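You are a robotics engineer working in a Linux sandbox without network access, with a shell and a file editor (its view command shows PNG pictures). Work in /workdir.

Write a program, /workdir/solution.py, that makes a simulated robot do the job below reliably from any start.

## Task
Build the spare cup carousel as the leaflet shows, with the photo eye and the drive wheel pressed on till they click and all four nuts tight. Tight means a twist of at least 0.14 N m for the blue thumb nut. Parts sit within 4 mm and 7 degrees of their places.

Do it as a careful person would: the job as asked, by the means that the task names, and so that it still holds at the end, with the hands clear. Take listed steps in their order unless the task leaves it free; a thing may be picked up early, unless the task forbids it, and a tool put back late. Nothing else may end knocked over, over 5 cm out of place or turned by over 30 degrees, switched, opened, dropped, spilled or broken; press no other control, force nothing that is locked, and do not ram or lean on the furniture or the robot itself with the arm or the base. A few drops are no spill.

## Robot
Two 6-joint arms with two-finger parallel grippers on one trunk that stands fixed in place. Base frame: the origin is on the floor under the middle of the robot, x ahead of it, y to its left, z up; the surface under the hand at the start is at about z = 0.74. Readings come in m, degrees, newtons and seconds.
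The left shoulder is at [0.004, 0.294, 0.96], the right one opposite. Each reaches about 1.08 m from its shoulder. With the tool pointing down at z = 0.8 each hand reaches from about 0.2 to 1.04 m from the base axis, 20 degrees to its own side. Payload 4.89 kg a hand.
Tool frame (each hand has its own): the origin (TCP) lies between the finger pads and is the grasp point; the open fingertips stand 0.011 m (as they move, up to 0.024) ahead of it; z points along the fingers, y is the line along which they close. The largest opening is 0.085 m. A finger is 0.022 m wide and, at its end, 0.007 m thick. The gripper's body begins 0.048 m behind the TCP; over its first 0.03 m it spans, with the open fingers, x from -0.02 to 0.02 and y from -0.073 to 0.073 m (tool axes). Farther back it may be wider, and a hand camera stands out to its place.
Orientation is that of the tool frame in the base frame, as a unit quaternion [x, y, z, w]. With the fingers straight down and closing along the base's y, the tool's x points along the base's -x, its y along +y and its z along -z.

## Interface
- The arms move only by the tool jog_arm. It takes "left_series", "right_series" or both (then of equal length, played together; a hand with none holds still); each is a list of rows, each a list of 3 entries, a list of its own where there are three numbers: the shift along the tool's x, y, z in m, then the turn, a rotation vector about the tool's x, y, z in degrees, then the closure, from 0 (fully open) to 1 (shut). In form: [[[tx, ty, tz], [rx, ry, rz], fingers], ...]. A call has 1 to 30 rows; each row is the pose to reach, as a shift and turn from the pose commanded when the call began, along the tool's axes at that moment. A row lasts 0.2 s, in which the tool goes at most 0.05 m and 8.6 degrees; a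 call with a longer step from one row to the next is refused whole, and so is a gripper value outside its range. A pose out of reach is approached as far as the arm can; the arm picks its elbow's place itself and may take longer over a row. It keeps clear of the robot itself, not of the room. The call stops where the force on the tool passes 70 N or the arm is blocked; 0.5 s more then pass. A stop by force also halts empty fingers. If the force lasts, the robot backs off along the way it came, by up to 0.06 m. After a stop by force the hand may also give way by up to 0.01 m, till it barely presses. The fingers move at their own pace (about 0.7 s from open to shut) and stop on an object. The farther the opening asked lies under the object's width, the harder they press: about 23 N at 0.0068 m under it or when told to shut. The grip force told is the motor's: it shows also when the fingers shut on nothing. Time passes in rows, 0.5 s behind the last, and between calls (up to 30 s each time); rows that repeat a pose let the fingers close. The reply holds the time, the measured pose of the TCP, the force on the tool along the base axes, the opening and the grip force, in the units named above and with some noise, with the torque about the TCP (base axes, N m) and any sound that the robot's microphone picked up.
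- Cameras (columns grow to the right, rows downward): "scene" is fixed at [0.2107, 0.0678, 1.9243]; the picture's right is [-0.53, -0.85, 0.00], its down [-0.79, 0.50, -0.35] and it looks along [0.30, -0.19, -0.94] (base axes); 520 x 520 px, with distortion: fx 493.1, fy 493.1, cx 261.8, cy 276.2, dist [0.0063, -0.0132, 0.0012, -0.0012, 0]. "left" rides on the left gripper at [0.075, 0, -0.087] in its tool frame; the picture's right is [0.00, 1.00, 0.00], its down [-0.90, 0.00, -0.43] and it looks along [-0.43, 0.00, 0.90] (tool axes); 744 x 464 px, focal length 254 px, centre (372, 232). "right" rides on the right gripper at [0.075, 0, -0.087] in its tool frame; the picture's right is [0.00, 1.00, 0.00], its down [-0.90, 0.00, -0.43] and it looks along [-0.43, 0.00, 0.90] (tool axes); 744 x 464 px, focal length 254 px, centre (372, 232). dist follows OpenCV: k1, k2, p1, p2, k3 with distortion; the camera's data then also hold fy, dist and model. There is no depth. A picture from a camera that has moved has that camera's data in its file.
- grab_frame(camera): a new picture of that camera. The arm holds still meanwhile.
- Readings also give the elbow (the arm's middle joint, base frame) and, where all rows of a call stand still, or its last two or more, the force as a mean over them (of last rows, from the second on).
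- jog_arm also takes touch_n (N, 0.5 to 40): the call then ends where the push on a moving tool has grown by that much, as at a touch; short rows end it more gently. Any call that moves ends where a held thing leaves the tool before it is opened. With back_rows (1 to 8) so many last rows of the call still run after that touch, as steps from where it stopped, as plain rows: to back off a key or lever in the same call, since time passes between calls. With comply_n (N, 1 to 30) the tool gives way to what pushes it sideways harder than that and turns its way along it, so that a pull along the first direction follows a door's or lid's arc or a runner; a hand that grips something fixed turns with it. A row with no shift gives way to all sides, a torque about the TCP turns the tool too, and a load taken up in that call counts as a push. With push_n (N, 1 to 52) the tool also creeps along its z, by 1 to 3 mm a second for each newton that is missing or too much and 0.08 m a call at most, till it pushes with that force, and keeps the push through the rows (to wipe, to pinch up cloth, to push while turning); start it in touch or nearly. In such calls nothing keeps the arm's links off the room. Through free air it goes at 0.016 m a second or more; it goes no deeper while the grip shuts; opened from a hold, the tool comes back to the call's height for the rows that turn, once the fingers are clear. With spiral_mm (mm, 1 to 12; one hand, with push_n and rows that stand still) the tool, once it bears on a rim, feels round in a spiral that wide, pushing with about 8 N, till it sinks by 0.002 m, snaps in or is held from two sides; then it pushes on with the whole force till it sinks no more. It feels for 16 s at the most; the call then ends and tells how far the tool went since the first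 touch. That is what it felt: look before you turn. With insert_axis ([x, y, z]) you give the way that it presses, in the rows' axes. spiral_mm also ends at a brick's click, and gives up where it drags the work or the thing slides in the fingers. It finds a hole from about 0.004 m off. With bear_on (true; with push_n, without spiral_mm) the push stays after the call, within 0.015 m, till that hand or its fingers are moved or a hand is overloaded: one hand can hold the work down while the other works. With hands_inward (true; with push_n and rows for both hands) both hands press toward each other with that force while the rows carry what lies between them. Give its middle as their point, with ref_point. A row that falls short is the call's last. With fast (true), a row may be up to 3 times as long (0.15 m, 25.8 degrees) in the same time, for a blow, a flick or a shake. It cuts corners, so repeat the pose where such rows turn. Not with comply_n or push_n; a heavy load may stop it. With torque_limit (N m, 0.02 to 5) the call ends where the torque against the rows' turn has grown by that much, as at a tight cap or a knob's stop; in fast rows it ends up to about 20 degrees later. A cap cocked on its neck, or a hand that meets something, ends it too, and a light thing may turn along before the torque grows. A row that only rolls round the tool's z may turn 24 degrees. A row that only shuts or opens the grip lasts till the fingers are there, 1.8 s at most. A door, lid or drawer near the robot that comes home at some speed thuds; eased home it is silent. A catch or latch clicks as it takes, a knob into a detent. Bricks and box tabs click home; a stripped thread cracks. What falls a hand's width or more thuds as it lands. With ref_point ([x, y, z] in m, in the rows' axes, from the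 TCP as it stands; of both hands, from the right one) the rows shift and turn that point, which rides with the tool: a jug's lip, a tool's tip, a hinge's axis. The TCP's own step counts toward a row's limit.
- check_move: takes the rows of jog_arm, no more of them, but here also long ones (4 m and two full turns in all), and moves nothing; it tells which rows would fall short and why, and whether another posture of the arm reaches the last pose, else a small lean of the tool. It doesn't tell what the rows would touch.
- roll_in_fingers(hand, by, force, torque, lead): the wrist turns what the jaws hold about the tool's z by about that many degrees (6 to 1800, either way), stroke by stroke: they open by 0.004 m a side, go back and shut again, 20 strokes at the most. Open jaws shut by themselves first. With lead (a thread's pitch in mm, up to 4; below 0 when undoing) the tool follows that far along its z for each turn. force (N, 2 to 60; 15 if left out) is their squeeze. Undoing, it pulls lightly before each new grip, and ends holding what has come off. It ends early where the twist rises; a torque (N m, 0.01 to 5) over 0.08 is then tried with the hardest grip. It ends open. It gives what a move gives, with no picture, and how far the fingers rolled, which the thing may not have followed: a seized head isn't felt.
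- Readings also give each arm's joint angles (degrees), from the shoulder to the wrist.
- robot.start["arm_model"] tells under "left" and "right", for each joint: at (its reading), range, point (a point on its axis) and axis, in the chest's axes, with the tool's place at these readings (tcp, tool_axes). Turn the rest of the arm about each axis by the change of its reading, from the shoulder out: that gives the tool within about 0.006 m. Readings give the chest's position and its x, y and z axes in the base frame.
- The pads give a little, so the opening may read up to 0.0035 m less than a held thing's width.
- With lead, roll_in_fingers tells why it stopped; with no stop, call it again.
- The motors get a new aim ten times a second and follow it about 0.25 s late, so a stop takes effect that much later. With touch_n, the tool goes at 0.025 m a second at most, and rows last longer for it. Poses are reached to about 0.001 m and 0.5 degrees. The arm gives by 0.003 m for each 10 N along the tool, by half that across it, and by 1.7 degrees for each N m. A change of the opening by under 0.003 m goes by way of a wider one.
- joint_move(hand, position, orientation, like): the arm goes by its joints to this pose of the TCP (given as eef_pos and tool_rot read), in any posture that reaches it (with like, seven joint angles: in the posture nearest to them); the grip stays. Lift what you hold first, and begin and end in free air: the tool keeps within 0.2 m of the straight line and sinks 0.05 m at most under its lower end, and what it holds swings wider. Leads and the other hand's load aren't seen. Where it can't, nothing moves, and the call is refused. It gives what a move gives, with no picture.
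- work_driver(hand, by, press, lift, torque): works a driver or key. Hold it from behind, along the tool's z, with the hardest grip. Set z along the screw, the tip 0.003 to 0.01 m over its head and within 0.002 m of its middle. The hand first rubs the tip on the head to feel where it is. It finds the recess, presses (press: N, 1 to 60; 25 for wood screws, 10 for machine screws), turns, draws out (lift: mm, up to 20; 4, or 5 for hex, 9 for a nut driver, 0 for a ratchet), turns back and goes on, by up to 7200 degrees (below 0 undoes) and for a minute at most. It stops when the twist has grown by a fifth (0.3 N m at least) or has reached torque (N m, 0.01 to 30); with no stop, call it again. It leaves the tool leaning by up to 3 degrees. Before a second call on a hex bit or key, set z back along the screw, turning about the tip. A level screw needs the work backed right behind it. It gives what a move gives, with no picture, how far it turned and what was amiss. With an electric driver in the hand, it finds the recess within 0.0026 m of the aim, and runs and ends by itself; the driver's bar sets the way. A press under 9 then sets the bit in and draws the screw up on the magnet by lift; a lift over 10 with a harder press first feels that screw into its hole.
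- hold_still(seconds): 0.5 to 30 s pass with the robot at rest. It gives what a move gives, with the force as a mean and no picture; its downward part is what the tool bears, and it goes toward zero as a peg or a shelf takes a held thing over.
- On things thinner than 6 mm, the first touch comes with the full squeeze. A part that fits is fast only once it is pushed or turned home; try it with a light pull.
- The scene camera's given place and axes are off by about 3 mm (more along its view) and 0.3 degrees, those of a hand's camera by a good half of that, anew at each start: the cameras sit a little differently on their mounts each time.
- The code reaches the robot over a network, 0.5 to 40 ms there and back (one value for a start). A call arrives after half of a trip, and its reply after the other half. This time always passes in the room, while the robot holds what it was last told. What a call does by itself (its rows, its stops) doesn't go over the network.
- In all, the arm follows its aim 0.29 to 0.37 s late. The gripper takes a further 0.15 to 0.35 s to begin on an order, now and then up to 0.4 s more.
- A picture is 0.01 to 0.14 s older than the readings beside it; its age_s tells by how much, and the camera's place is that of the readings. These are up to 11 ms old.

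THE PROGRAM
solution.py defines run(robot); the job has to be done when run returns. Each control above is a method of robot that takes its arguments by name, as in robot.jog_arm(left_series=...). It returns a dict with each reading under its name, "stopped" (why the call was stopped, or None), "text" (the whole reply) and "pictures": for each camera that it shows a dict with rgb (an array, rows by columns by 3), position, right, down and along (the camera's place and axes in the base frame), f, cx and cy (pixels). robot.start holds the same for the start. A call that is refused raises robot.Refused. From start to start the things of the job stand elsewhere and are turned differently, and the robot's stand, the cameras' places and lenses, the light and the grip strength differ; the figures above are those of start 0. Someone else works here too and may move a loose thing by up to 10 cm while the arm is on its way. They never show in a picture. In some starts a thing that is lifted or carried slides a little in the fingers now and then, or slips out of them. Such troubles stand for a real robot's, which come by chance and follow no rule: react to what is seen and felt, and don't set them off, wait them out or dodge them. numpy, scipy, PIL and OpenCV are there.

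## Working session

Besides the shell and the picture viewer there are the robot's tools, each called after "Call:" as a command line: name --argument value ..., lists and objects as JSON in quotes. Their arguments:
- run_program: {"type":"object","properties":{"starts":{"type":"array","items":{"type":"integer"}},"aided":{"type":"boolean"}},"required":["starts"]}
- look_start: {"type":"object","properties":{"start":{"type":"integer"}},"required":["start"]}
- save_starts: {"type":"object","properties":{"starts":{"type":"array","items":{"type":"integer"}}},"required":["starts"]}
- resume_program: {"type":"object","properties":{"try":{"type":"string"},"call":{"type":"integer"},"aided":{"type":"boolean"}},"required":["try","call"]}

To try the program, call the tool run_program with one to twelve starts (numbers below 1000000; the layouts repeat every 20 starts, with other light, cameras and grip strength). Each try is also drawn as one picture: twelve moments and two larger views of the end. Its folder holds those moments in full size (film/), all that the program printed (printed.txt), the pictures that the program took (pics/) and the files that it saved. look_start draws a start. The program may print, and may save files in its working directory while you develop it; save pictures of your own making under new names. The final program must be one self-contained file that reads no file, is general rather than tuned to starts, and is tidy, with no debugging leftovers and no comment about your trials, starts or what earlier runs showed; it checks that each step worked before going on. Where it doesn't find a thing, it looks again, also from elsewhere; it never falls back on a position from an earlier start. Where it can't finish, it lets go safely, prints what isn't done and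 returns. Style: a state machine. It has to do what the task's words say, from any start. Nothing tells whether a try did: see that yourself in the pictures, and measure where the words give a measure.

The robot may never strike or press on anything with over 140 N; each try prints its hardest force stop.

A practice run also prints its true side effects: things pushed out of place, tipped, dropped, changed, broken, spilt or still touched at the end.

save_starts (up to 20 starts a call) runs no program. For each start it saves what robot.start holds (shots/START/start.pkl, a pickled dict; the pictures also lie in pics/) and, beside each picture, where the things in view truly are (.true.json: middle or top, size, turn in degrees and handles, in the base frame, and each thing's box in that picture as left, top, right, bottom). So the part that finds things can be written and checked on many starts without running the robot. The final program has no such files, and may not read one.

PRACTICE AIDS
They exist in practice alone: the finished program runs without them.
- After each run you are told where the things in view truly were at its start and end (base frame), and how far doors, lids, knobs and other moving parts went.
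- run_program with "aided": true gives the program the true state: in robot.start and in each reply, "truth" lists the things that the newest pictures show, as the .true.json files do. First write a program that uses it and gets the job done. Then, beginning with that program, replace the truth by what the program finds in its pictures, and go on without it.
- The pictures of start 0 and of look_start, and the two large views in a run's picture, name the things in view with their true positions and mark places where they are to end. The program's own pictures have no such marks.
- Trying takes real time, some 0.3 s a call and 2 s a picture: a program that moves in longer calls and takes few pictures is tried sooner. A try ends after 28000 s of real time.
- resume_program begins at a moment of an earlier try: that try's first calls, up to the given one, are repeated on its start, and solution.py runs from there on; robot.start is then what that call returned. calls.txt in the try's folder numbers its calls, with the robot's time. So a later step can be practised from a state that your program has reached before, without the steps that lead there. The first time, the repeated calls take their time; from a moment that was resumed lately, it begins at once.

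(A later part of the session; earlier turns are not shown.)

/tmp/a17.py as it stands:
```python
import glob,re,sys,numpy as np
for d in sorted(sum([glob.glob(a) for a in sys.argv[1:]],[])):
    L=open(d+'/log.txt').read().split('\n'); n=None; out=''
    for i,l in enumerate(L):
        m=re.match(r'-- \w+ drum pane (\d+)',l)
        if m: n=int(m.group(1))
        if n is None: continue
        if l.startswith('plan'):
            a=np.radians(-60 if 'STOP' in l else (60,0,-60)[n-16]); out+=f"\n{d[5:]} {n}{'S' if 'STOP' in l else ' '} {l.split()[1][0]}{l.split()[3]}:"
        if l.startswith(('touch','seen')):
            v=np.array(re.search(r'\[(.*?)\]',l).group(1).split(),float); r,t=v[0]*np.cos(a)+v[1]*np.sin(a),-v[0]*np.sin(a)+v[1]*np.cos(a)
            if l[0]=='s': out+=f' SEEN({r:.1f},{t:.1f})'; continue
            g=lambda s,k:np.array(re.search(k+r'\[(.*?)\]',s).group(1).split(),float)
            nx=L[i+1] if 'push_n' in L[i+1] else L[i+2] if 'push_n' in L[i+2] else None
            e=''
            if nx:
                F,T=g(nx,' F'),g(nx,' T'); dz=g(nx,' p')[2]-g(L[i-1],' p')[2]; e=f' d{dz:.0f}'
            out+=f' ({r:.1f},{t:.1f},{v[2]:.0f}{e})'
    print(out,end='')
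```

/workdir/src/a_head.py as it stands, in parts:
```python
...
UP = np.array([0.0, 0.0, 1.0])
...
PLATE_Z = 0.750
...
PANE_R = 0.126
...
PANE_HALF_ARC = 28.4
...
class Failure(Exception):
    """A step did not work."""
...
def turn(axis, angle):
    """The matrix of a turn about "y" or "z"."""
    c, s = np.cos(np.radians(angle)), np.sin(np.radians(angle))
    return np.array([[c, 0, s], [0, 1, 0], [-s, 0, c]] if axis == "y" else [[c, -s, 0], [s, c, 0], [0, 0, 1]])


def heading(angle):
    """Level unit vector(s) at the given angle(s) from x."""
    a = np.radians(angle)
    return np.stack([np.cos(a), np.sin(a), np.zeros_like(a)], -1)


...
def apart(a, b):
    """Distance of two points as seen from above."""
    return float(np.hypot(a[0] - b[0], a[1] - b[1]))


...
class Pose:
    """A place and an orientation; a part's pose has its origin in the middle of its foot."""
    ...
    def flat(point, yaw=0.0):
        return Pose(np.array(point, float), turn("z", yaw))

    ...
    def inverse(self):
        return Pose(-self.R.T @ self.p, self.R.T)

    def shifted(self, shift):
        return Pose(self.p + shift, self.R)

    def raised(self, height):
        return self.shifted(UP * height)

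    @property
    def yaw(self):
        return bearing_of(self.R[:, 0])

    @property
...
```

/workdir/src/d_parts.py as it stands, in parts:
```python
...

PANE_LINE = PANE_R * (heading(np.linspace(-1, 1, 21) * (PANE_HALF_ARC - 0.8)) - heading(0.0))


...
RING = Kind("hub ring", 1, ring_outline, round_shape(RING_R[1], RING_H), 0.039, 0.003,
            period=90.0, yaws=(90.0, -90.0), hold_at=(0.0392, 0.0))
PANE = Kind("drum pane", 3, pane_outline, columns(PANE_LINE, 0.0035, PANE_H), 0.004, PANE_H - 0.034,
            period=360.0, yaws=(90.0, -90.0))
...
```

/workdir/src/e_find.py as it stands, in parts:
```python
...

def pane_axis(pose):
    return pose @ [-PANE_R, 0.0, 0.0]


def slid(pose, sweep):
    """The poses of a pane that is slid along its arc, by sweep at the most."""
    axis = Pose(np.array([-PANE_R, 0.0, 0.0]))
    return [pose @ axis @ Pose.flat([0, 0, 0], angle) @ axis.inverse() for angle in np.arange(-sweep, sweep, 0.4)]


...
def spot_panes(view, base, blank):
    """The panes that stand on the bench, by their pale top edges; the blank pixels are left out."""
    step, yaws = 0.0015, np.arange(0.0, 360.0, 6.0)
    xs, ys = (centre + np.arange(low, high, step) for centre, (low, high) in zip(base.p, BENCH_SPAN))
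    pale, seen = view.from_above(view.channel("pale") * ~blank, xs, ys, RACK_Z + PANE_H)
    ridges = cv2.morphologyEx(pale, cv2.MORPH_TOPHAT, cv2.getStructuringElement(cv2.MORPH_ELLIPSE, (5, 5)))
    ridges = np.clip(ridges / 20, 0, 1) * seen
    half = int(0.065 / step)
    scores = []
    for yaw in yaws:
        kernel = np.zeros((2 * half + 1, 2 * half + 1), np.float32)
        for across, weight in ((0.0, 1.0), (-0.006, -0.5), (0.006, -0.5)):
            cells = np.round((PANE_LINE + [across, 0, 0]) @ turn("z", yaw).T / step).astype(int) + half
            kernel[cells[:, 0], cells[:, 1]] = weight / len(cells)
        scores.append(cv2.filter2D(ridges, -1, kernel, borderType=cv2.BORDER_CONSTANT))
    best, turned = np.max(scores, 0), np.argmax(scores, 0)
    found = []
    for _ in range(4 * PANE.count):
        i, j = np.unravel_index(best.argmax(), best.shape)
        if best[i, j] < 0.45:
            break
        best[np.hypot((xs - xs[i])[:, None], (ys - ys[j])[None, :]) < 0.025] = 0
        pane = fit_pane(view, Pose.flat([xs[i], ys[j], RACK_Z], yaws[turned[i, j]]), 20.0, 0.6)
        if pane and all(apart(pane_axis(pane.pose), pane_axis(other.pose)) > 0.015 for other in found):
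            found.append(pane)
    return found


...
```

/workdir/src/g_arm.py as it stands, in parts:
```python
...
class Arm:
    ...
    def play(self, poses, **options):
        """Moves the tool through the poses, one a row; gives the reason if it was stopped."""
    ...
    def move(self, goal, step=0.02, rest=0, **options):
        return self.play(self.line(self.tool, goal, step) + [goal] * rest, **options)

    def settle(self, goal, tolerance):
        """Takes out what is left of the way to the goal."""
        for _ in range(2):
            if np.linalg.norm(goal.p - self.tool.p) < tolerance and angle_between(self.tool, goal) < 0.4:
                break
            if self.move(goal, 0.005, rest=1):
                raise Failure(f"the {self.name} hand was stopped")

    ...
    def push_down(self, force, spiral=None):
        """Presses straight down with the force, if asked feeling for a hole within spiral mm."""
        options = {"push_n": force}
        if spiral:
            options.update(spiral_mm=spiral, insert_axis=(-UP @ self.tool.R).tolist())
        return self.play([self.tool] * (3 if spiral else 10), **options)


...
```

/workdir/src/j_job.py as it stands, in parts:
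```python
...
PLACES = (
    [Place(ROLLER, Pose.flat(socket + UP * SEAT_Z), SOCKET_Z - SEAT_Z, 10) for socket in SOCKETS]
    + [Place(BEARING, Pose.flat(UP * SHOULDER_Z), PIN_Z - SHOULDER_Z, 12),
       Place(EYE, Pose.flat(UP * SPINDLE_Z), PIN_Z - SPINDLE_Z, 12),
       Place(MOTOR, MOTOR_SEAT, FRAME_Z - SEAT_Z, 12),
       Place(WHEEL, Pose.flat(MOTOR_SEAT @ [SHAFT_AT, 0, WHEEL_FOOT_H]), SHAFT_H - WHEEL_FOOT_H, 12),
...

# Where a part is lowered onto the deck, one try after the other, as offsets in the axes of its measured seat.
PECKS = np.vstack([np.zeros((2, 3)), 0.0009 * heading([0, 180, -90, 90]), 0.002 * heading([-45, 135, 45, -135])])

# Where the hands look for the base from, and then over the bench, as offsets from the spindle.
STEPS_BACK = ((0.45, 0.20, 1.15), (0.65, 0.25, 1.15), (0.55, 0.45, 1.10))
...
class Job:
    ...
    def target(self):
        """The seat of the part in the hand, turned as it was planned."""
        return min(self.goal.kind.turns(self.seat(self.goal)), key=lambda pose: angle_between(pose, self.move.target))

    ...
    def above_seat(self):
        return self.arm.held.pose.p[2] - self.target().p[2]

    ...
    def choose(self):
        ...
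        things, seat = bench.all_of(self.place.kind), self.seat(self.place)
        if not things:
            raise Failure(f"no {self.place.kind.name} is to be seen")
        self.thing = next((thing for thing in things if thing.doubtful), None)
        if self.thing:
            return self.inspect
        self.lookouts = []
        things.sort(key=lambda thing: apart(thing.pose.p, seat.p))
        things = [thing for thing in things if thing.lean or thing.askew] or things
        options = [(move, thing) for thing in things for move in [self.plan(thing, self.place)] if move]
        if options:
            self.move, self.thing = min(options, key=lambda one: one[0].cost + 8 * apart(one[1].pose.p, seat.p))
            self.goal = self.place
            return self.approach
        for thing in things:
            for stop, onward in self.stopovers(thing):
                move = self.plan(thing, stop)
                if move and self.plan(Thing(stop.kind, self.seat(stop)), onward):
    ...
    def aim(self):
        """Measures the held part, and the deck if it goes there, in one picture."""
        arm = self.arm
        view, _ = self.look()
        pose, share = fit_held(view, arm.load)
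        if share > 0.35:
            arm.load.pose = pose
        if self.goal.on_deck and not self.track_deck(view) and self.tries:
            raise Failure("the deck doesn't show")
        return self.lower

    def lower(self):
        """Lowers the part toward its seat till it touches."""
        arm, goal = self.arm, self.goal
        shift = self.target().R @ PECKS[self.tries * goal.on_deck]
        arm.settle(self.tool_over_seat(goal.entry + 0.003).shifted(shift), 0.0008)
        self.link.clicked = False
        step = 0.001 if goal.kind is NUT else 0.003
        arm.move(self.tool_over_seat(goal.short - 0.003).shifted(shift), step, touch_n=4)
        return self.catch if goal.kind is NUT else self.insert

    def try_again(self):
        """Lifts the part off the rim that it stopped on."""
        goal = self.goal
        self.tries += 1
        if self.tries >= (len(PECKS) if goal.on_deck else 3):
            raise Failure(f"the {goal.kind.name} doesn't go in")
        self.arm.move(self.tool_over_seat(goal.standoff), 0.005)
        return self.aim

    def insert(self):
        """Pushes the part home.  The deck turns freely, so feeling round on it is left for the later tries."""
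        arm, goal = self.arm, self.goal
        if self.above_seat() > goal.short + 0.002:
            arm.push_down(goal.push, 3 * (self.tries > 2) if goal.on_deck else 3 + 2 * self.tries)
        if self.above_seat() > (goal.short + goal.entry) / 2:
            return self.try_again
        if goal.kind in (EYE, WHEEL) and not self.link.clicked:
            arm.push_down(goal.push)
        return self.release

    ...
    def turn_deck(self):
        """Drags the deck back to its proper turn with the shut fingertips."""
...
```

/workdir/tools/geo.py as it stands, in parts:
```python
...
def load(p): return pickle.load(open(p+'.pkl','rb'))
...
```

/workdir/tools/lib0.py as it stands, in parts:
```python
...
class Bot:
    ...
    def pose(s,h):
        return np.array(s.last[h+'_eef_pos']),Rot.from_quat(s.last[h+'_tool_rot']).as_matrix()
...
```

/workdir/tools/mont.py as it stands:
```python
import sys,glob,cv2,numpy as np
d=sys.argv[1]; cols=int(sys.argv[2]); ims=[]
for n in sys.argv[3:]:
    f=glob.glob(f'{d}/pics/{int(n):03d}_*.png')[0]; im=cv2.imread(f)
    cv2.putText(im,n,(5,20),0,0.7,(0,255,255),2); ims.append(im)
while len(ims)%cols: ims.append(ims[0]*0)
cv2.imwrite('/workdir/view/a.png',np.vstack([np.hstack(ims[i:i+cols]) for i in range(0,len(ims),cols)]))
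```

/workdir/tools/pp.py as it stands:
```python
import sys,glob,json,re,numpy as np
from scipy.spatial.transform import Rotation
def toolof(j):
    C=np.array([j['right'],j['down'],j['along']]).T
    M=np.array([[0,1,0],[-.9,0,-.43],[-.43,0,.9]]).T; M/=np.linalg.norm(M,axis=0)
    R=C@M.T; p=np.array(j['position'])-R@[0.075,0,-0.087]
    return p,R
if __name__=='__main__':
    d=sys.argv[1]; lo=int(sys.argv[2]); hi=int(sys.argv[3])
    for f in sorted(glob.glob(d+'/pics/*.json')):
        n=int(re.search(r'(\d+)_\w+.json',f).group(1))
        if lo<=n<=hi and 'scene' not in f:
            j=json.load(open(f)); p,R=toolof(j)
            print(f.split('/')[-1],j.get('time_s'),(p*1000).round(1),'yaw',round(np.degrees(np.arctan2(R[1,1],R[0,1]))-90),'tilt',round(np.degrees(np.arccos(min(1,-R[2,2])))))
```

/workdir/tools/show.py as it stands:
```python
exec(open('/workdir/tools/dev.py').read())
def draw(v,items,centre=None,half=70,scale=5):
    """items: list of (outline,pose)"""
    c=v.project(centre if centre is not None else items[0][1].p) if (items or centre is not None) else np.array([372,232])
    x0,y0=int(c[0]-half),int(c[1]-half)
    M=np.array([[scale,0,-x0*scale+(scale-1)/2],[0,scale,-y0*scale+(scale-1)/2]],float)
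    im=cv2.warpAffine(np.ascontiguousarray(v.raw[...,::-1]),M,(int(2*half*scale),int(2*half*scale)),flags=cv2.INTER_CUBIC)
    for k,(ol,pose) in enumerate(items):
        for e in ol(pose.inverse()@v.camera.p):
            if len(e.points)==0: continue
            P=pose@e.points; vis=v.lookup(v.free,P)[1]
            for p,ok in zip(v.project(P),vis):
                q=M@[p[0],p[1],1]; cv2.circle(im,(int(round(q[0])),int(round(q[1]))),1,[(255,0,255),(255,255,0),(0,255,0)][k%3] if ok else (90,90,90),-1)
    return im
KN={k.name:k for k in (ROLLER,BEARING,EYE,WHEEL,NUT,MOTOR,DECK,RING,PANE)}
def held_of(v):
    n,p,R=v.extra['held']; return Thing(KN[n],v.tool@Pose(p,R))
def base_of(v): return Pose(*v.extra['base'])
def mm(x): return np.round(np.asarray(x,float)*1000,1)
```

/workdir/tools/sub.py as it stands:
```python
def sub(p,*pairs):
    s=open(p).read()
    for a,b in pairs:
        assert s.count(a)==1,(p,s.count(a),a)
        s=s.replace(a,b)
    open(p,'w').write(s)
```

View /workdir/view/b.png

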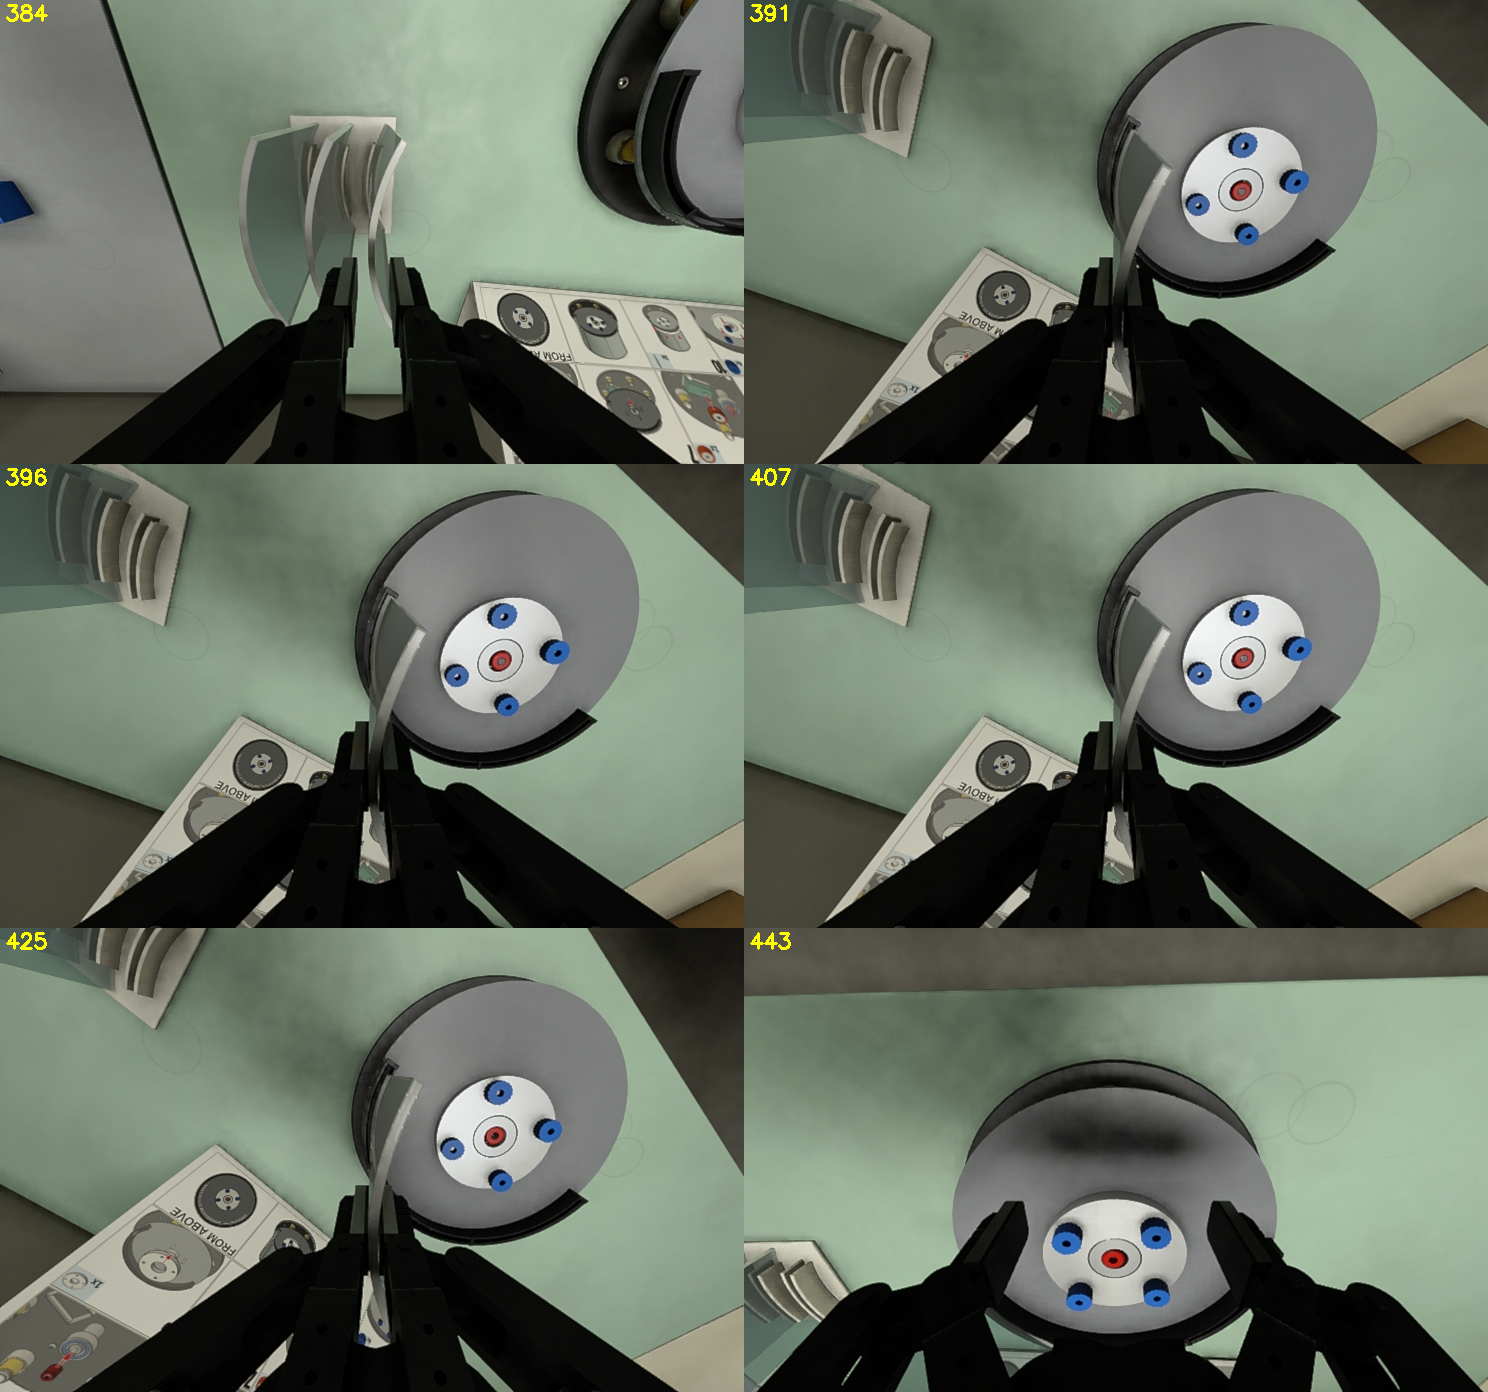

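View /workdir/view/a.png

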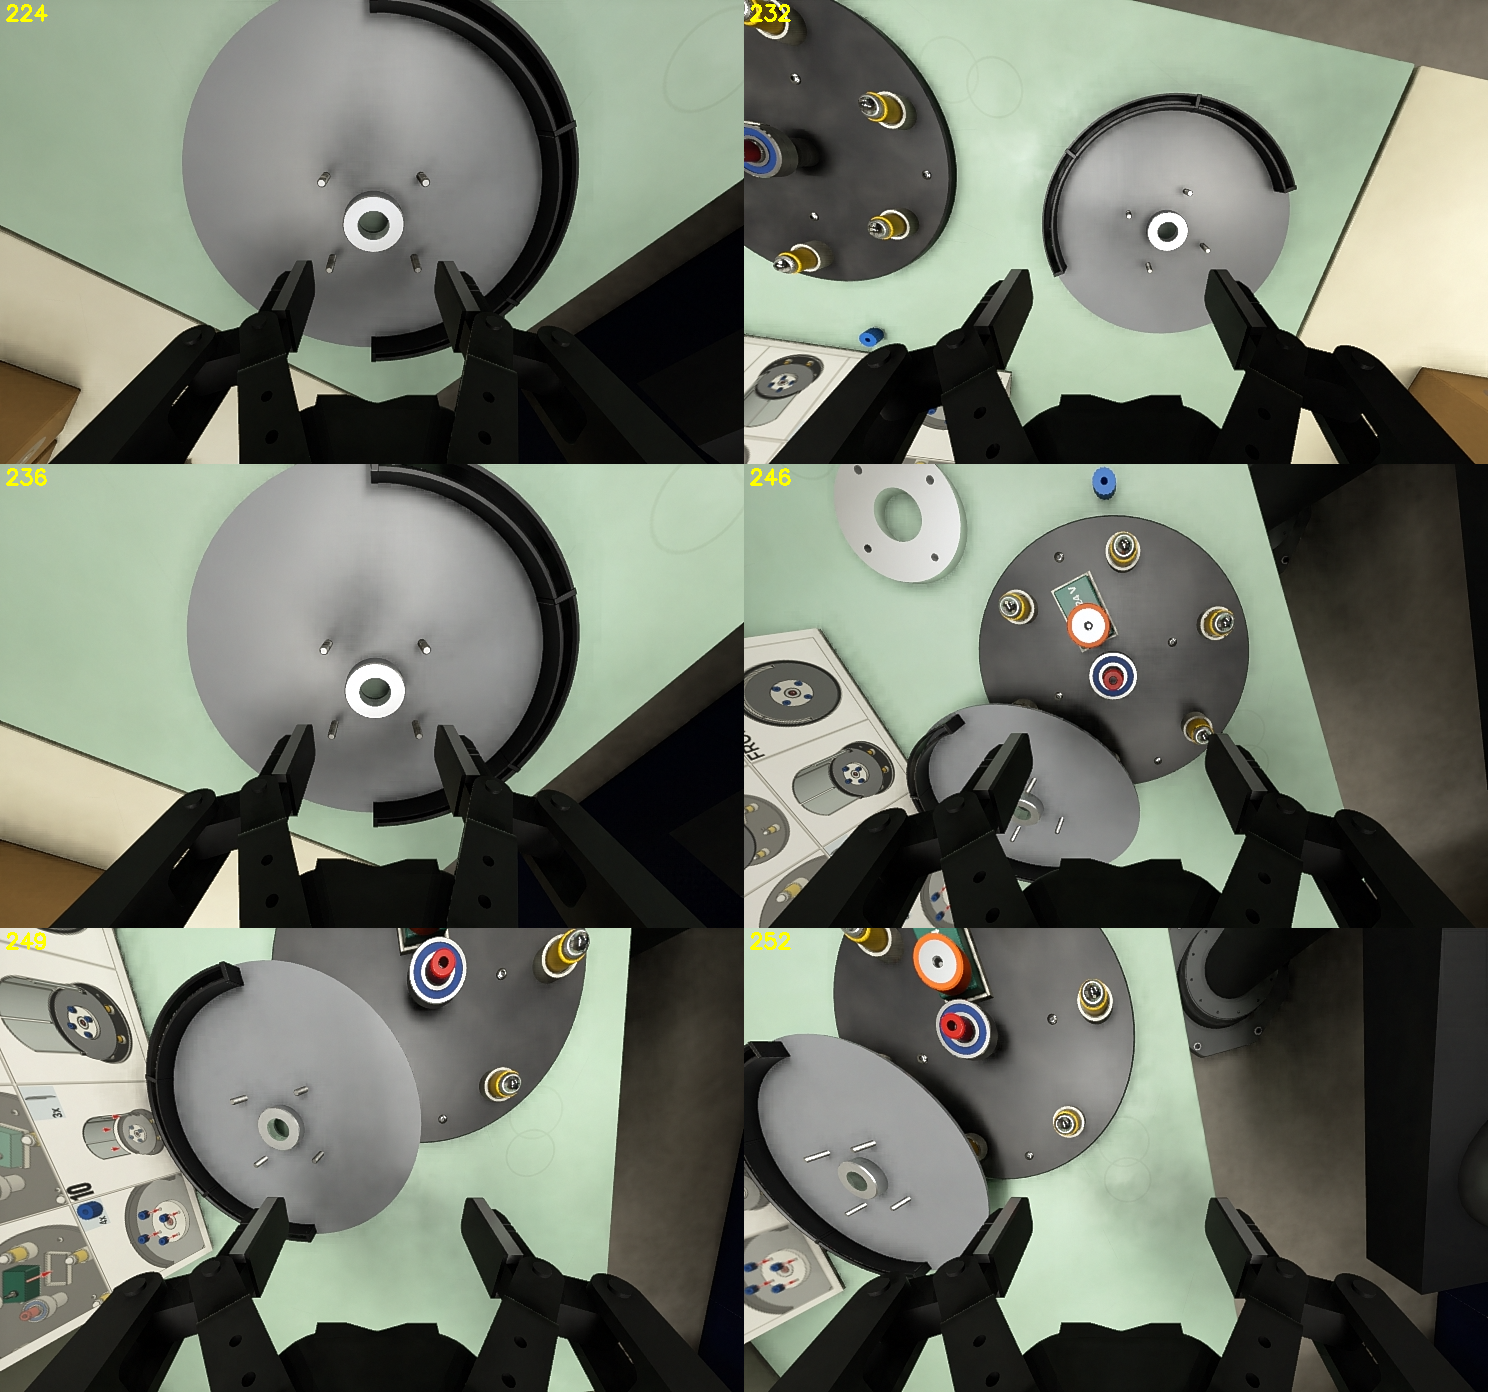

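```bash
cd /workdir; python3 tools/pp.py runs/025_start158 0 45; echo; python3 tools/pp.py runs/025_start143 0 40; python3 tools/pp.py runs/025_start143 360 700;  cat tools/dev.py; python3 /tmp/a17.py 'runs/020*' | cut -c1-200
```

```text
000_left.json None [ 516.4  217.3 1108.6] yaw 0 tilt 0
000_right.json None [ 612.3 -387.8 1062.6] yaw 0 tilt 0
005_left.json None [694.3 505.4 998.7] yaw 8 tilt 10
008_left.json None [680.9 225.9 899.7] yaw -121 tilt 0
010_left.json None [714.9 166.  950.3] yaw -22 tilt 1
013_left.json None [650.7 143.7 900.4] yaw 79 tilt 1
018_right.json None [ 695.5 -225.5 1000.4] yaw 17 tilt 10
022_right.json None [ 860.3 -245.2  999.7] yaw 12 tilt 10
025_right.json None [640.7 188.3 902.3] yaw -57 tilt 0
027_right.json None [706.8 184.8 947.4] yaw 43 tilt 1
030_right.json None [703.5 123.2 900.7] yaw -217 tilt 0
036_left.json None [610.3  33.4 823.3] yaw 45 tilt 1
045_left.json None [809.7 174.7 817. ] yaw -15 tilt 0

000_left.json None [ 559.2   39.3 1084.6] yaw 0 tilt 1
000_right.json None [ 443.7 -394.2 1042.3] yaw 0 tilt 0
005_left.json None [ 592.5  354.7 1001.7] yaw -7 tilt 10
008_left.json None [596.3  80.  897.7] yaw -136 tilt 0
010_left.json None [611.2  13.1 947.9] yaw -37 tilt 0
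013_left.json None [542.    5.  901.8] yaw 64 tilt 0
018_right.json None [ 592.7 -375.7  998.8] yaw 5 tilt 10
022_right.json None [ 761.6 -396.5  998.1] yaw 2 tilt 10
025_right.json None [546.3  39.8 903. ] yaw -60 tilt 1
027_right.json None [604.4  37.4 949.2] yaw 40 tilt 0
030_right.json None [599.4 -28.8 898.6] yaw -220 tilt 0
034_right.json None [ 542.2 -165.8  825.7] yaw 15 tilt 0
364_left.json None [503.7  21.9 877.4] yaw 2 tilt 0
367_left.json None [ 502.9 -308.   800.2] yaw -45 tilt 1
372_left.json None [631.3  -7.1 864.7] yaw -30 tilt 0
386_left.json None [628.4  -7.4 866. ] yaw -7 tilt 1
390_right.json None [ 694.  -410.9  951.8] yaw 0 tilt 1
399_right.json None [654.9 134.2 971.7] yaw -210 tilt 0
405_right.json None [656.  131.5 967.8] yaw -211 tilt 0
411_right.json None [655.1 132.9 967.9] yaw -210 tilt 0
416_right.json None [656.9 133.8 998.7] yaw -211 tilt 1
420_right.json None [ 692.  -338.9  951.9] yaw 1 tilt 0
428_right.json None [718.6  26.4 974.1] yaw -269 tilt 1
434_right.json None [718.4  32.1 968.5] yaw -267 tilt 0
440_right.json None [717.5  35.4 969.3] yaw -265 tilt 1
446_right.json None [716.3  41.4 968.2] yaw -262 tilt 0
452_right.json None [717.2  45.9 968.6] yaw -260 tilt 0
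459_right.json None [715.4  51.7 963.8] yaw -258 tilt 1
465_right.json None [710.2  66.  967.9] yaw -252 tilt 2
471_right.json None [709.7  71.2 964.8] yaw -249 tilt 5
477_right.json None [705.9  78.  967. ] yaw -246 tilt 8
484_right.json None [706.1  79.7 966.7] yaw -245 tilt 9
503_right.json None [499.5  26.2 876.2] yaw -2 tilt 0
506_right.json None [538.8 270.2 943.7] yaw -241 tilt 0
515_right.json None [720.2  28.  970.8] yaw -268 tilt 1
521_right.json None [718.5  32.2 965.4] yaw -268 tilt 0
527_right.json None [717.9  32.8 963.3] yaw -268 tilt 1
532_right.json None [717.8  31.  966.2] yaw -267 tilt 1
538_right.json None [717.4  33.9 969.4] yaw -267 tilt 1
543_right.json None [716.1  36.9 967.5] yaw -265 tilt 5
550_right.json None [715.7  42.  967.7] yaw -262 tilt 5
556_right.json None [718.1  49.5 999. ] yaw -260 tilt 9
565_right.json None [501.3  27.6 877. ] yaw -2 tilt 0
568_right.json None [ 693.4 -374.   950.5] yaw 0 tilt 0
575_right.json None [657.  -85.7 972. ] yaw 30 tilt 0
581_right.json None [656.5 -81.9 997.5] yaw 30 tilt 0
import sys,glob,pickle,json,time,os
src=''.join(open(f).read() for f in sorted(glob.glob('/workdir/src/[a-y]_*.py')))
exec(compile(src,'lib','exec'))
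sys.path.insert(0,'/workdir/tools')
from mont import mont
def start_views(s):
    d=pickle.load(open(f'/workdir/shots/{s}/start.pkl','rb'))
    return [View(d['pictures'][h],Pose(np.array(d[h+'_eef_pos']),Rotation.from_quat(d[h+'_tool_rot']).as_matrix()),d[h+'_grip_width'],np.zeros(7)) for h in HANDS]
def truth(s):
    T={}
    for c in ['scene','left','right']:
        for t in json.load(open(f'/workdir/shots/{s}/pics/000_{c}.true.json'))['things']: T[(t['name'],tuple(t['centre']))]=t
    return list(T.values())
def true_base(s):
    T=[t for t in truth(s) if 'pane' in t['name']]
    return np.array([T[0]['centre'][0]-0.1,max(t['centre'][1] for t in T)+0.356,0])
def load_view(path,mount=None):
    d=pickle.load(open(path if path.endswith('.pkl') else path+'.pkl','rb'))
    R=d['given'][1]
    pic=dict(rgb=cv2.imdecode(d['png'],1),position=d['given'][0],right=R[:,0],down=R[:,1],along=R[:,2],f=d['f'],cx=d['centre'][0]+.5,cy=d['centre'][1]+.5)
    v=View(pic,Pose(*d['tool']),d['opening'],d.get('mount',np.zeros(7)) if mount is None else mount)
    if 'gains' in d: v.balance(d['gains'])
    v.extra=d
    return v
def last(n=1): return sorted(glob.glob('/workdir/runs/*'))[-n]

020_start62 16S r0: (0.5,-0.1,1)
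020_start62 16  l0: (0.4,-0.7,1) SEEN(-0.1,0.5)
020_start62 17S r0: (1.3,-0.0,-1)
020_start62 17  l0: (0.5,-1.1,-2) SEEN(-0.4,-1.1)
020_start62 18  r0: (-0.5,1.1,20 d-18) SEEN(-0.6,-0.3)
020_start73 16  r0: (-0.3,-0.3,20 d-0) (-0.1,0.9,22 d-0) (0.2,0.0,4 d-0) SEEN(-0.5,-0.2)
020_start73 17  r0: (0.5,0.4,18 d-0) (0.9,0.7,18 d-0) (0.6,0.5,17 d-0) (-0.8,-0.2,19 d-9) (2.5,-0.5,0) SEEN(-0.7,0.6)
020_start73 18  r0: (1.0,0.1,-1) SEEN(0.1,0.1)
020_start74 16S r0: (-0.3,2.0,19 d-0) (-0.8,0.6,18 d-0) (1.0,-0.0,1)
020_start74 16  l-12: (-0.8,-1.3,19 d-0) (-1.0,-0.6,19 d-1) (2.1,-0.2,17 d-0) (-2.0,0.2,18 d-18) SEEN(-0.4,1.4)
020_start74 17  r12: (-1.5,0.9,17 d-0) (-0.2,0.1,17 d-0) (0.9,1.3,16 d-0) (-1.0,-0.3,16 d-17) SEEN(-0.8,-0.1)
020_start74 18  r0: (0.6,1.0,17 d-0) (0.6,-0.2,-1) SEEN(0.8,-0.4)
020_start79 16S r12: (0.9,0.5,-0)
020_start79 16  l0: (1.0,-1.4,14 d-1) (-0.7,-0.0,-2) SEEN(-0.4,0.5)
020_start79 17S r12: (-0.3,-0.7,0)
020_start79 17  l0: (1.1,-0.2,-2) SEEN(0.2,-0.4)
020_start79 18  r12: (-0.2,0.1,4 d-0) SEEN(-0.2,-0.7)
```

```bash
cd /workdir; for d in runs/020_start*; do grep -A9 -E "^-- grasp deck" $d/log.txt | grep -E "#" | tail -4| cut -c1-140; grep -A2 -E "^-- aim deck" $d/log.txt | grep -E "held|deck " | head -3 ; done; grep -h -A4 "^-- aim deck" runs/020*/log.txt | grep held
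```

```text
  #190 384s jog_ l n2  p[721.1 504.6 781.1] F[ 0.9 -0.4 -0.4] T[-0.02  0.21  0.02] w44.1 g42 
  #191 393s jog_ l n30  p[696.9 122.7 868.8] F[-0.6 -0.2 -5.8] T[0.01 0.1  0.  ] w44.1 g42 
  #192 394s jog_ l n2  p[694.4 123.  856.8] F[-0.2  0.4 -6.2] T[-0.03  0.09  0.01] w44.1 g43 
  #193 PIC left
-- aim deck 10
deck [ 0.5 -0.2  0. ] yaw -0.5 0.47
  #200 405s jog_ l n2  p[596.  360.5 780.6] F[-1.   0.   0.2] T[-0.01  0.   -0.01] w62.3 g0 
  #201 407s jog_ l n2  p[595.6 360.7 780.5] F[-1.   0.1  0.3] T[-0.08 -0.05  0.04] w43.9 g34 
  #202 416s jog_ l n30  p[595.   23.9 868.7] F[-0.8 -0.7 -5.9] T[-0.04  0.08 -0.01] w43.9 g34 
  #203 416s jog_ l n1  p[594.8  22.8 856. ] F[-0.6  0.7 -5.9] T[0.   0.09 0.03] w43.9 g34 
-- aim deck 10
deck NONE
  #185 380s jog_ l n2  p[693.1 399.2 780.5] F[-1.6  0.5  1.2] T[-0.11 -0.22 -0.01] w43.8 g34 
  #186 388s jog_ l n29  p[693.1  52.2 868.2] F[-0.2  0.1 -4.9] T[-0.01  0.07  0.02] w43.8 g35 
  #187 390s jog_ l n4  p[696.   24.5 856.5] F[-0.5 -0.3 -6.7] T[ 0.    0.05 -0.01] w43.8 g35 
  #188 PIC left
-- aim deck 10
deck NONE
  #195 402s jog_ l n2  p[736.5 551.8 780.9] F[-1.   0.   0.7] T[ 0.08 -0.19 -0.02] w43.9 g39 
  #196 410s jog_ l n26  p[743.8 252.9 869.8] F[ 0.  -0.3 -5.7] T[-0.07  0.09  0.  ] w43.9 g39 
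  #197 413s jog_ l n8  p[743.7 173.8 856.2] F[ 0.   0.8 -6. ] T[0.01 0.08 0.01] w43.9 g38 
  #198 PIC left
-- aim deck 10
deck [0.4 0.1 0. ] yaw 0.0 0.43
held [ 0.2 -0.4 -1. ] [-0.1 -0.2  0.4] 0.68
held [-0.2 -0.1  3.3] [ 0.7 -0.2 -0.5] 0.66
held [-0.4  0.1 -1.6] [ 0.4 -0.3 -0.5] 0.58
held [ 0.1 -0.3 -0.8] [ 0.1 -0.2  0. ] 0.7
```

```bash
cd /workdir; cat tools/mock.py | head -120; cat /tmp/t6.py; cat tools/dbuild.sh; git -C /workdir status 2>&1 | head -1; cp -r src src_v2; awk '$1>=355&&$1<=400{printf "%s:%s:%s ", $1,$2,substr($4,1,1)}' runs/025_start158/calls.txt; ls tools
```

```text
exec(open('/workdir/tools/show.py').read())
K={'roller':ROLLER,'bearing':BEARING,'eye':EYE,'wheel':WHEEL,'nut':NUT,'motor':MOTOR,'deck':DECK,'ring':RING,'pane':PANE}
class Fake:
    class Refused(Exception): pass
    def __init__(s,n):
        s.start=pickle.load(open(f'/workdir/shots/{n}/start.pkl','rb')); s.r=dict(s.start); s.rows=0; s.calls=0; s.job=None; s.worst=(1,'')
    def jog_arm(s,**k):
        h='left' if 'left_series' in k else 'right'; rows=k[h+'_series']; s.rows+=len(rows); s.calls+=1
        T=Pose(np.array(s.r[h+'_eef_pos']),Rotation.from_quat(s.r[h+'_tool_rot']).as_matrix()); prev=Pose(np.zeros(3))
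        assert 1<=len(rows)<=30
        for t,r,c in rows:
            P=Pose(np.array(t),Rotation.from_rotvec(r,degrees=True).as_matrix())
            assert np.linalg.norm(P.p-prev.p)<0.05 and angle_between(P,prev)<8.6,(P.p-prev.p,angle_between(P,prev)); prev=P
            assert 0<=c<=1
        T=T@P; s.r[h+'_eef_pos']=T.p; s.r[h+'_tool_rot']=Rotation.from_matrix(T.R).as_quat()
        s.r[h+'_grip_width']=0.085*(1-c) if c<1 else s.job.thing.kind.span(s.job.move.grip)
        s.r[h+'_ft_force']=[0,0,-3]
        return {**s.r,'stopped':None,'text':'heard: snap'}
    def roll_in_fingers(s,**k): s.r[k['hand']+'_grip_width']=0.032; return {**s.r,'stopped':'twist','text':'','fingers rolled':2160}
class MJ(Job):
    def look(s,large=()): return None,list(s.bench.loose)
    def aim(s): return s.lower
    def catch(s):
        with suppress(Failure): Job.catch(type("X",(),dict(arm=s.arm,goal=s.goal,try_again=None,screw=None))())
        s.arm.move(s.tool_over_seat(0.0057)); return s.screw
    def check(s): s.todo.pop(0); s.turns=s.mishaps=s.steps=0; return s.choose
    def recover(s): return None
    def grasp(s):
        m=s.move; s.out.append(f"{s.thing.kind.name.split()[-1][:2]}{m.arm.name[0].upper()}{tool_tilt(m.source@m.grip):.0f}".replace('-0','0').replace('R0','').replace('L0','L')+('' if s.goal is s.place else '*'))
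        return Job.grasp(s)
    def carry(s):
        t=time.time(); w=s.arm.route(s.tool_over_seat(s.goal.entry+0.008),s.bench); s.rt.append(time.time()-t)
        z=np.array([(p@s.arm.load.pose.p)[2]-BENCH_Z for p in w]); s.out[-1]+=f':{len(w)}/{z.mean()*1000:.0f}' if s.verbose else ''; s.z.append((s.goal.kind.name,len(w),z.mean(),z.max()))
        return Job.carry(s)
refit=lambda view,thing: thing
def make(n,verbose=False):
    r=Fake(n); j=MJ(r); r.job=j; j.out=[]; j.rt=[]; j.z=[]; j.verbose=verbose
    base=Pose.flat(true_base(n)); V=start_views(n)
    for v in V: v.balance(bench_gains(v,base,None))
    f=f'/tmp/leaf{n}.pkl'
    if not os.path.exists(f): L=spot_leaflet(V,base); pickle.dump((L[0].p,L[0].R,L[1]),open(f,'wb'))
    L=pickle.load(open(f,'rb')); j.bench=B=Bench(base,Pose(L[0],L[1])); j.leafscore=L[2]
    for a in j.arms: a.base=base
    for t in truth(n):
        k=K[t['name'].split()[-1]]; c=np.array(t['centre'])
        if k is PANE: B.loose.append(Thing(k,Pose.flat([c[0],c[1]-0.008,RACK_Z],-90)))
        else: B.loose.append(Thing(k,Pose.flat(at_height(c,BENCH_Z),(t['yaw']+90*(k is DECK))*(k.period>0))))
    rng=np.random.default_rng(n)
    B.loose=[t for t in B.loose if t.kind is not NUT]+[Thing(NUT,Pose(p)) for p in scene_nuts(n)[:4]]
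    for k in B.missing():
        while k in B.missing():
            t=Thing(k,Pose(base.p)); t.pose=Pose(B.free_spots(t)[rng.integers(20)]); B.loose.append(t); j.out.append('+'+k.name[-3:])
    return r,j
def scene_nuts(n):
    f=f'/tmp/nuts{n}.pkl'
    if os.path.exists(f): return pickle.load(open(f,'rb'))
    d=pickle.load(open(f'/workdir/shots/{n}/start.pkl','rb')); base=Pose.flat(true_base(n)); out=[]
    V=start_views(n); v=View(d['pictures']['scene'],V[0].tool,0.085,np.zeros(7)); v.free[:]=True; v.centre=v.centre
    known=[np.array(t['centre']) for t in truth(n)]
    out=[at_height(t['centre'],BENCH_Z) for t in truth(n) if 'nut' in t['name']]
    for w in V+[v]:
        w.balance(bench_gains(w,base,None))
        if w is v: P=[w.ground((h.min(0)+h.max(0))/2,0.75) for h in blobs(colour_masks(w)['blue']) if cv2.contourArea(h)<90]
        else: P=[t.pose.p for t in spot_small(w,colour_masks(w),lambda *a:BENCH_Z,()) if t.kind is NUT]
        for p in P:
            l=p-base.p
            if -0.2<l[0]<0.42 and abs(l[1])<0.6 and not (l[0]>0.24 and abs(l[1])<0.25) and all(apart(p,q)>0.025 for q in known+out): out.append(at_height(p,BENCH_Z))
    pickle.dump(out,open(f,'wb')); return out
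exec(open('/workdir/tools/mock.py').read())
for n in map(int,sys.argv[1:]):
    r,j=make(n,len(sys.argv)<4); t0=time.time(); j.run(j.choose)
    z=np.array([x[1:] for x in j.z])
    print(n,' '.join(j.out),f'| rows {r.rows} calls {r.calls} {time.time()-t0:.0f}s route {max(j.rt):.1f}s leaf {j.leafscore:.2f} rollerz {z[:6,1].mean()*1000:.0f}',flush=True)
#!/bin/bash
# dbuild.sh main.py [state.bin]   -> dev build with hooks
cd /workdir; cat src/[a-y]_*.py > solution.py
if [ -n "$2" ]; then python3 - "$2" >> solution.py <<'P'
import sys,base64,re
print("\nSTATE=%r\nCALL0=%d\nSTATE_TAG=%r"%(base64.b64encode(open(sys.argv[1],'rb').read()).decode(),int(re.search(r'state_(\d+)',sys.argv[1]).group(1)),re.search(r'state_\d+_(\w+)',sys.argv[1]).group(1)))
P
fi
cat tools/hooks.py "$1" >> solution.py; python3 -m py_compile solution.py && wc -l solution.py
bash: line 233: git: command not found
355:1331.3:j 356:1332.4:j 357:1332.4:g 358:1334.1:j 359:1335.3:j 360:1352.6:j 361:1353.9:j 362:1353.9:g 363:1355.9:j 364:1357.0:j 365:1358.3:j 366:1375.6:j 367:1376.8:j 368:1376.9:g 369:1378.9:j 370:1380.0:j 371:1381.1:j 372:1390.2:j 373:1391.5:j 374:1391.5:g 375:1393.4:j 376:1394.7:j 377:1396.2:j 378:1413.4:j 379:1415.8:j 380:1417.7:j 381:1419.3:j 382:1421.3:j 383:1422.4:j 384:1425.9:j 385:1429.2:j 386:1431.8:j 387:1435.1:j 388:1437.2:j 389:1439.1:j 390:1441.0:j 391:1441.0:g 392:1443.5:j 393:1445.2:j 394:1448.4:j 395:1451.0:j 396:1453.3:j 397:1455.4:j 398:1457.3:j 399:1459.4:j 400:1459.4:g build.sh
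dbuild.sh
dev.py
geo.py
hooks.py
ld.py
lg.sh
lib0.py
mock.py
mont.py
pp.py
rv.sh
show.py
sub.py
sum.sh
```

```bash
cd /workdir; mv tools/mont.py tools/pm.py; cat > tools/mont.py <<'E'
import cv2,numpy as np
def mont(ims,cols,path='/workdir/view/a.png'):
    ims=list(ims)
    while len(ims)%cols: ims.append(ims[0]*0)
    cv2.imwrite(path,np.vstack([np.hstack(ims[i:i+cols]) for i in range(0,len(ims),cols)]))
E
cat > /tmp/ed.py <<'E'
exec(open('/workdir/tools/sub.py').read())
sub('src/a_head.py',('''    """The matrix of a turn about "y" or "z"."""
    c, s = np.cos(np.radians(angle)), np.sin(np.radians(angle))
    return np.array([[c, 0, s], [0, 1, 0], [-s, 0, c]] if axis == "y" else [[c, -s, 0], [s, c, 0], [0, 0, 1]])
''','''    """The matrix of a turn about "x", "y" or "z"."""
    c, s = np.cos(np.radians(angle)), np.sin(np.radians(angle))
    return np.array({"x": [[1, 0, 0], [0, c, -s], [0, s, c]], "y": [[c, 0, s], [0, 1, 0], [-s, 0, c]],
                     "z": [[c, -s, 0], [s, c, 0], [0, 0, 1]]}[axis])
'''),('''    def raised(self, height):
        return self.shifted(UP * height)
''','''    def raised(self, height):
        return self.shifted(UP * height)

    def swung(self, pivot, rotation):
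        """The pose turned about a point; the point and the turn are given in its own axes."""
        return self @ Pose(pivot - rotation @ pivot, rotation)
'''))
sub('src/e_find.py',('''    axis = Pose(np.array([-PANE_R, 0.0, 0.0]))
    return [pose @ axis @ Pose.flat([0, 0, 0], angle) @ axis.inverse() for angle in np.arange(-sweep, sweep, 0.4)]
''','''    return [pose.swung(PANE_AXIS, turn("z", angle)) for angle in np.arange(-sweep, sweep, 0.4)]
'''),('''def pane_axis(pose):
    return pose @ [-PANE_R, 0.0, 0.0]


''',''),('''apart(pane_axis(pane.pose), pane_axis(other.pose))''','''apart(pane.pose @ PANE_AXIS, other.pose @ PANE_AXIS)'''))
sub('src/d_parts.py',('''PANE_LINE = PANE_R * (heading(np.linspace(-1, 1, 21) * (PANE_HALF_ARC - 0.8)) - heading(0.0))
''','''PANE_AXIS = -PANE_R * heading(0.0)
PANE_LINE = PANE_AXIS + PANE_R * heading(np.linspace(-1, 1, 21) * (PANE_HALF_ARC - 0.8))
PANE_CORNER = PANE_AXIS + PANE_R * heading(-PANE_HALF_ARC)
'''))
sub('src/j_job.py',('''
# Where a part is lowered onto the deck, one try after the other, as offsets in the axes of its measured seat.
PECKS = np.vstack([np.zeros((2, 3)), 0.0009 * heading([0, 180, -90, 90]), 0.002 * heading([-45, 135, 45, -135])])
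''','''PANE_LEAN = 6.0             # degrees by which a pane leans while its first corner goes into the slot
PANE_SLIDE = (1.5, -2.0)    # degrees along the slot at which that corner goes in, and to which it is drawn
DECK_DRAG = -1.5            # degrees that the deck turns along with it

# Where a part is lowered onto the deck, one try after the other, as offsets in the axes of its measured seat.
PECKS = np.vstack([np.zeros((2, 3)), 0.0009 * heading([0, 180, -90, 90]), 0.002 * heading([-45, 135, 45, -135])])
PANE_PECKS = 0.0009 * np.outer([0, 0, 1, -1, 2, -2, 1, -1, 3, -3], heading(-PANE_HALF_ARC))
'''),('''            raise Failure("the deck doesn't show")
        return self.lower

''','''            raise Failure("the deck doesn't show")
        return self.dip if self.goal.kind is PANE else self.lower

    def dip(self):
        """Dips one corner of the pane into its slot, draws it against the post and lets the rest follow."""
        arm, entry, deck = self.arm, self.goal.entry, self.bench.deck.pose
        seat = self.target() @ Pose(PANE_PECKS[self.tries])

        def tool(height, slide, lean=PANE_LEAN):
            pane = seat.swung(PANE_AXIS, turn("z", slide)).swung(PANE_CORNER, turn("x", lean))
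            return (pane @ arm.load.pose.inverse()).raised(height)

        start, end = PANE_SLIDE
        arm.settle(tool(entry + 0.004, start), 0.0008)
        if arm.move(tool(entry - 0.007, start), 0.0015, touch_n=2.5):
            return self.try_again
        arm.play([tool(entry - 0.007, slide) for slide in np.linspace(start, end, 5)[1:]])
        self.bench.turn_deck(Pose.flat(deck.p, deck.yaw + DECK_DRAG))
        arm.play([tool(height, end) for height in np.linspace(entry - 0.007, 0.005, 4)[1:]]
                 + [tool(np.interp(lean, [0, PANE_LEAN], [-0.001, 0.005]), end, lean)
                    for lean in np.linspace(PANE_LEAN, 0, 9)[1:]], touch_n=7)
        return self.insert

'''),('''        if self.above_seat() > goal.short + 0.002:
            arm.push_down(goal.push, 3 * (self.tries > 2) if goal.on_deck else 3 + 2 * self.tries)
        if self.above_seat() > (goal.short + goal.entry) / 2:
''','''        spiral = 3 * (goal.kind is RING and self.tries > 2) if goal.on_deck else 3 + 2 * self.tries
        if self.above_seat() > goal.short + 0.002:
            arm.push_down(goal.push, spiral)
        if self.above_seat() > min((goal.short + goal.entry) / 2, goal.short + 0.006):
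'''),('''        things = [thing for thing in things if thing.lean or thing.askew] or things
''','''        things = [thing for thing in things if thing.lean or thing.askew or thing.pose.p[2] > PLATE_Z] or things
'''))
E
python3 /tmp/ed.py; python3 - <<'E'
exec(open('/workdir/tools/dev.py').read())
for p in PLACES[5:]: print(p.kind.name,round(p.entry*1000,1),round(p.short*1000,1))
E
grep -h -A1 "^-- release" runs/02[0-2]*/log.txt | paste - - - | awk '{k=$3$4; v=$(NF-1); if ($(NF)=="--") v=$(NF-1); a[k]=a[k]" "v} END{for(k in a) print k, a[k]}' | cut -c1-400
```

```text
ball roller 14.0 0.0
bearing 25.0 0.0
photo eye 8.5 0.0
gear motor 8.0 0.0
drive wheel 10.0 0.0
deck 29.5 0.0
hub ring 19.5 9.0
thumb nut 7.5 0.0
thumb nut 7.5 0.0
thumb nut 7.5 0.0
thumb nut 7.5 0.0
drum pane 18.5 0.0
drum pane 18.5 0.0
drum pane 18.5 0.0
gearmotor  -0.2 -0.4 0.1 -0.8 0.7
ballroller  0.3 0.2 -0.5 0.3 0.2 0.3 0.1 0.2 0.0 0.3 0.3 -0.1 0.8 0.3 -0.1 -0.1 -0.2 0.6 0.4 0.4 -0.2 -0.1 0.4 0.2 0.3 0.1 0.2 -0.4 0.0 0.1 0.1 0.0 -0.3 -0.2 0.0 -0.1 0.2 0.1 0.3 1.4 0.1 -0.0 -0.2 0.1 0.2 0.1 0.5 -0.3 0.1 -0.2 0.2 0.1 0.2 -0.0 -0.1 -0.0 -0.1 0.1 0.2 0.1 0.1 0.2 0.3 0.2 0.3 0.1 -0.0 -0.0 0.3 0.3 0.0 0.2 0.5 0.0 -0.2 0.0 0.0 0.1 0.2 0.2 0.4 0.4 0.1 0.5 -0.1 1.1 0.2 -0.6
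bearing6  0.6 0.2 0.6 0.5 0.8 0.3 3.7 0.6 0.4 -0.4 0.2 0.4 0.8 0.2
deck10  0.8 0.7 1.2 0.9
photoeye  0.1 0.2 0.3 0.0 -0.2 -0.1 0.4 0.3 -0.0 -2.0 0.3 0.0 0.4 above
thumbnut  g0 g0 g0 0.0 g0 g0 g0 g0 g0 g0 g0 g0 g0 g0 0.3 g0 -0.2 g0 0.2 g0
drumpane  1.4 0.8 -0.7 -1.5 1.7 3.4 0.4 -1.0 0.7 -0.2 -1.0 -0.8 -0.2 -2.5 0.1 -1.5 3.9
hubring  9.1 9.3 9.1 8.5
drivewheel  0.2 0.4 0.4 -0.3
```

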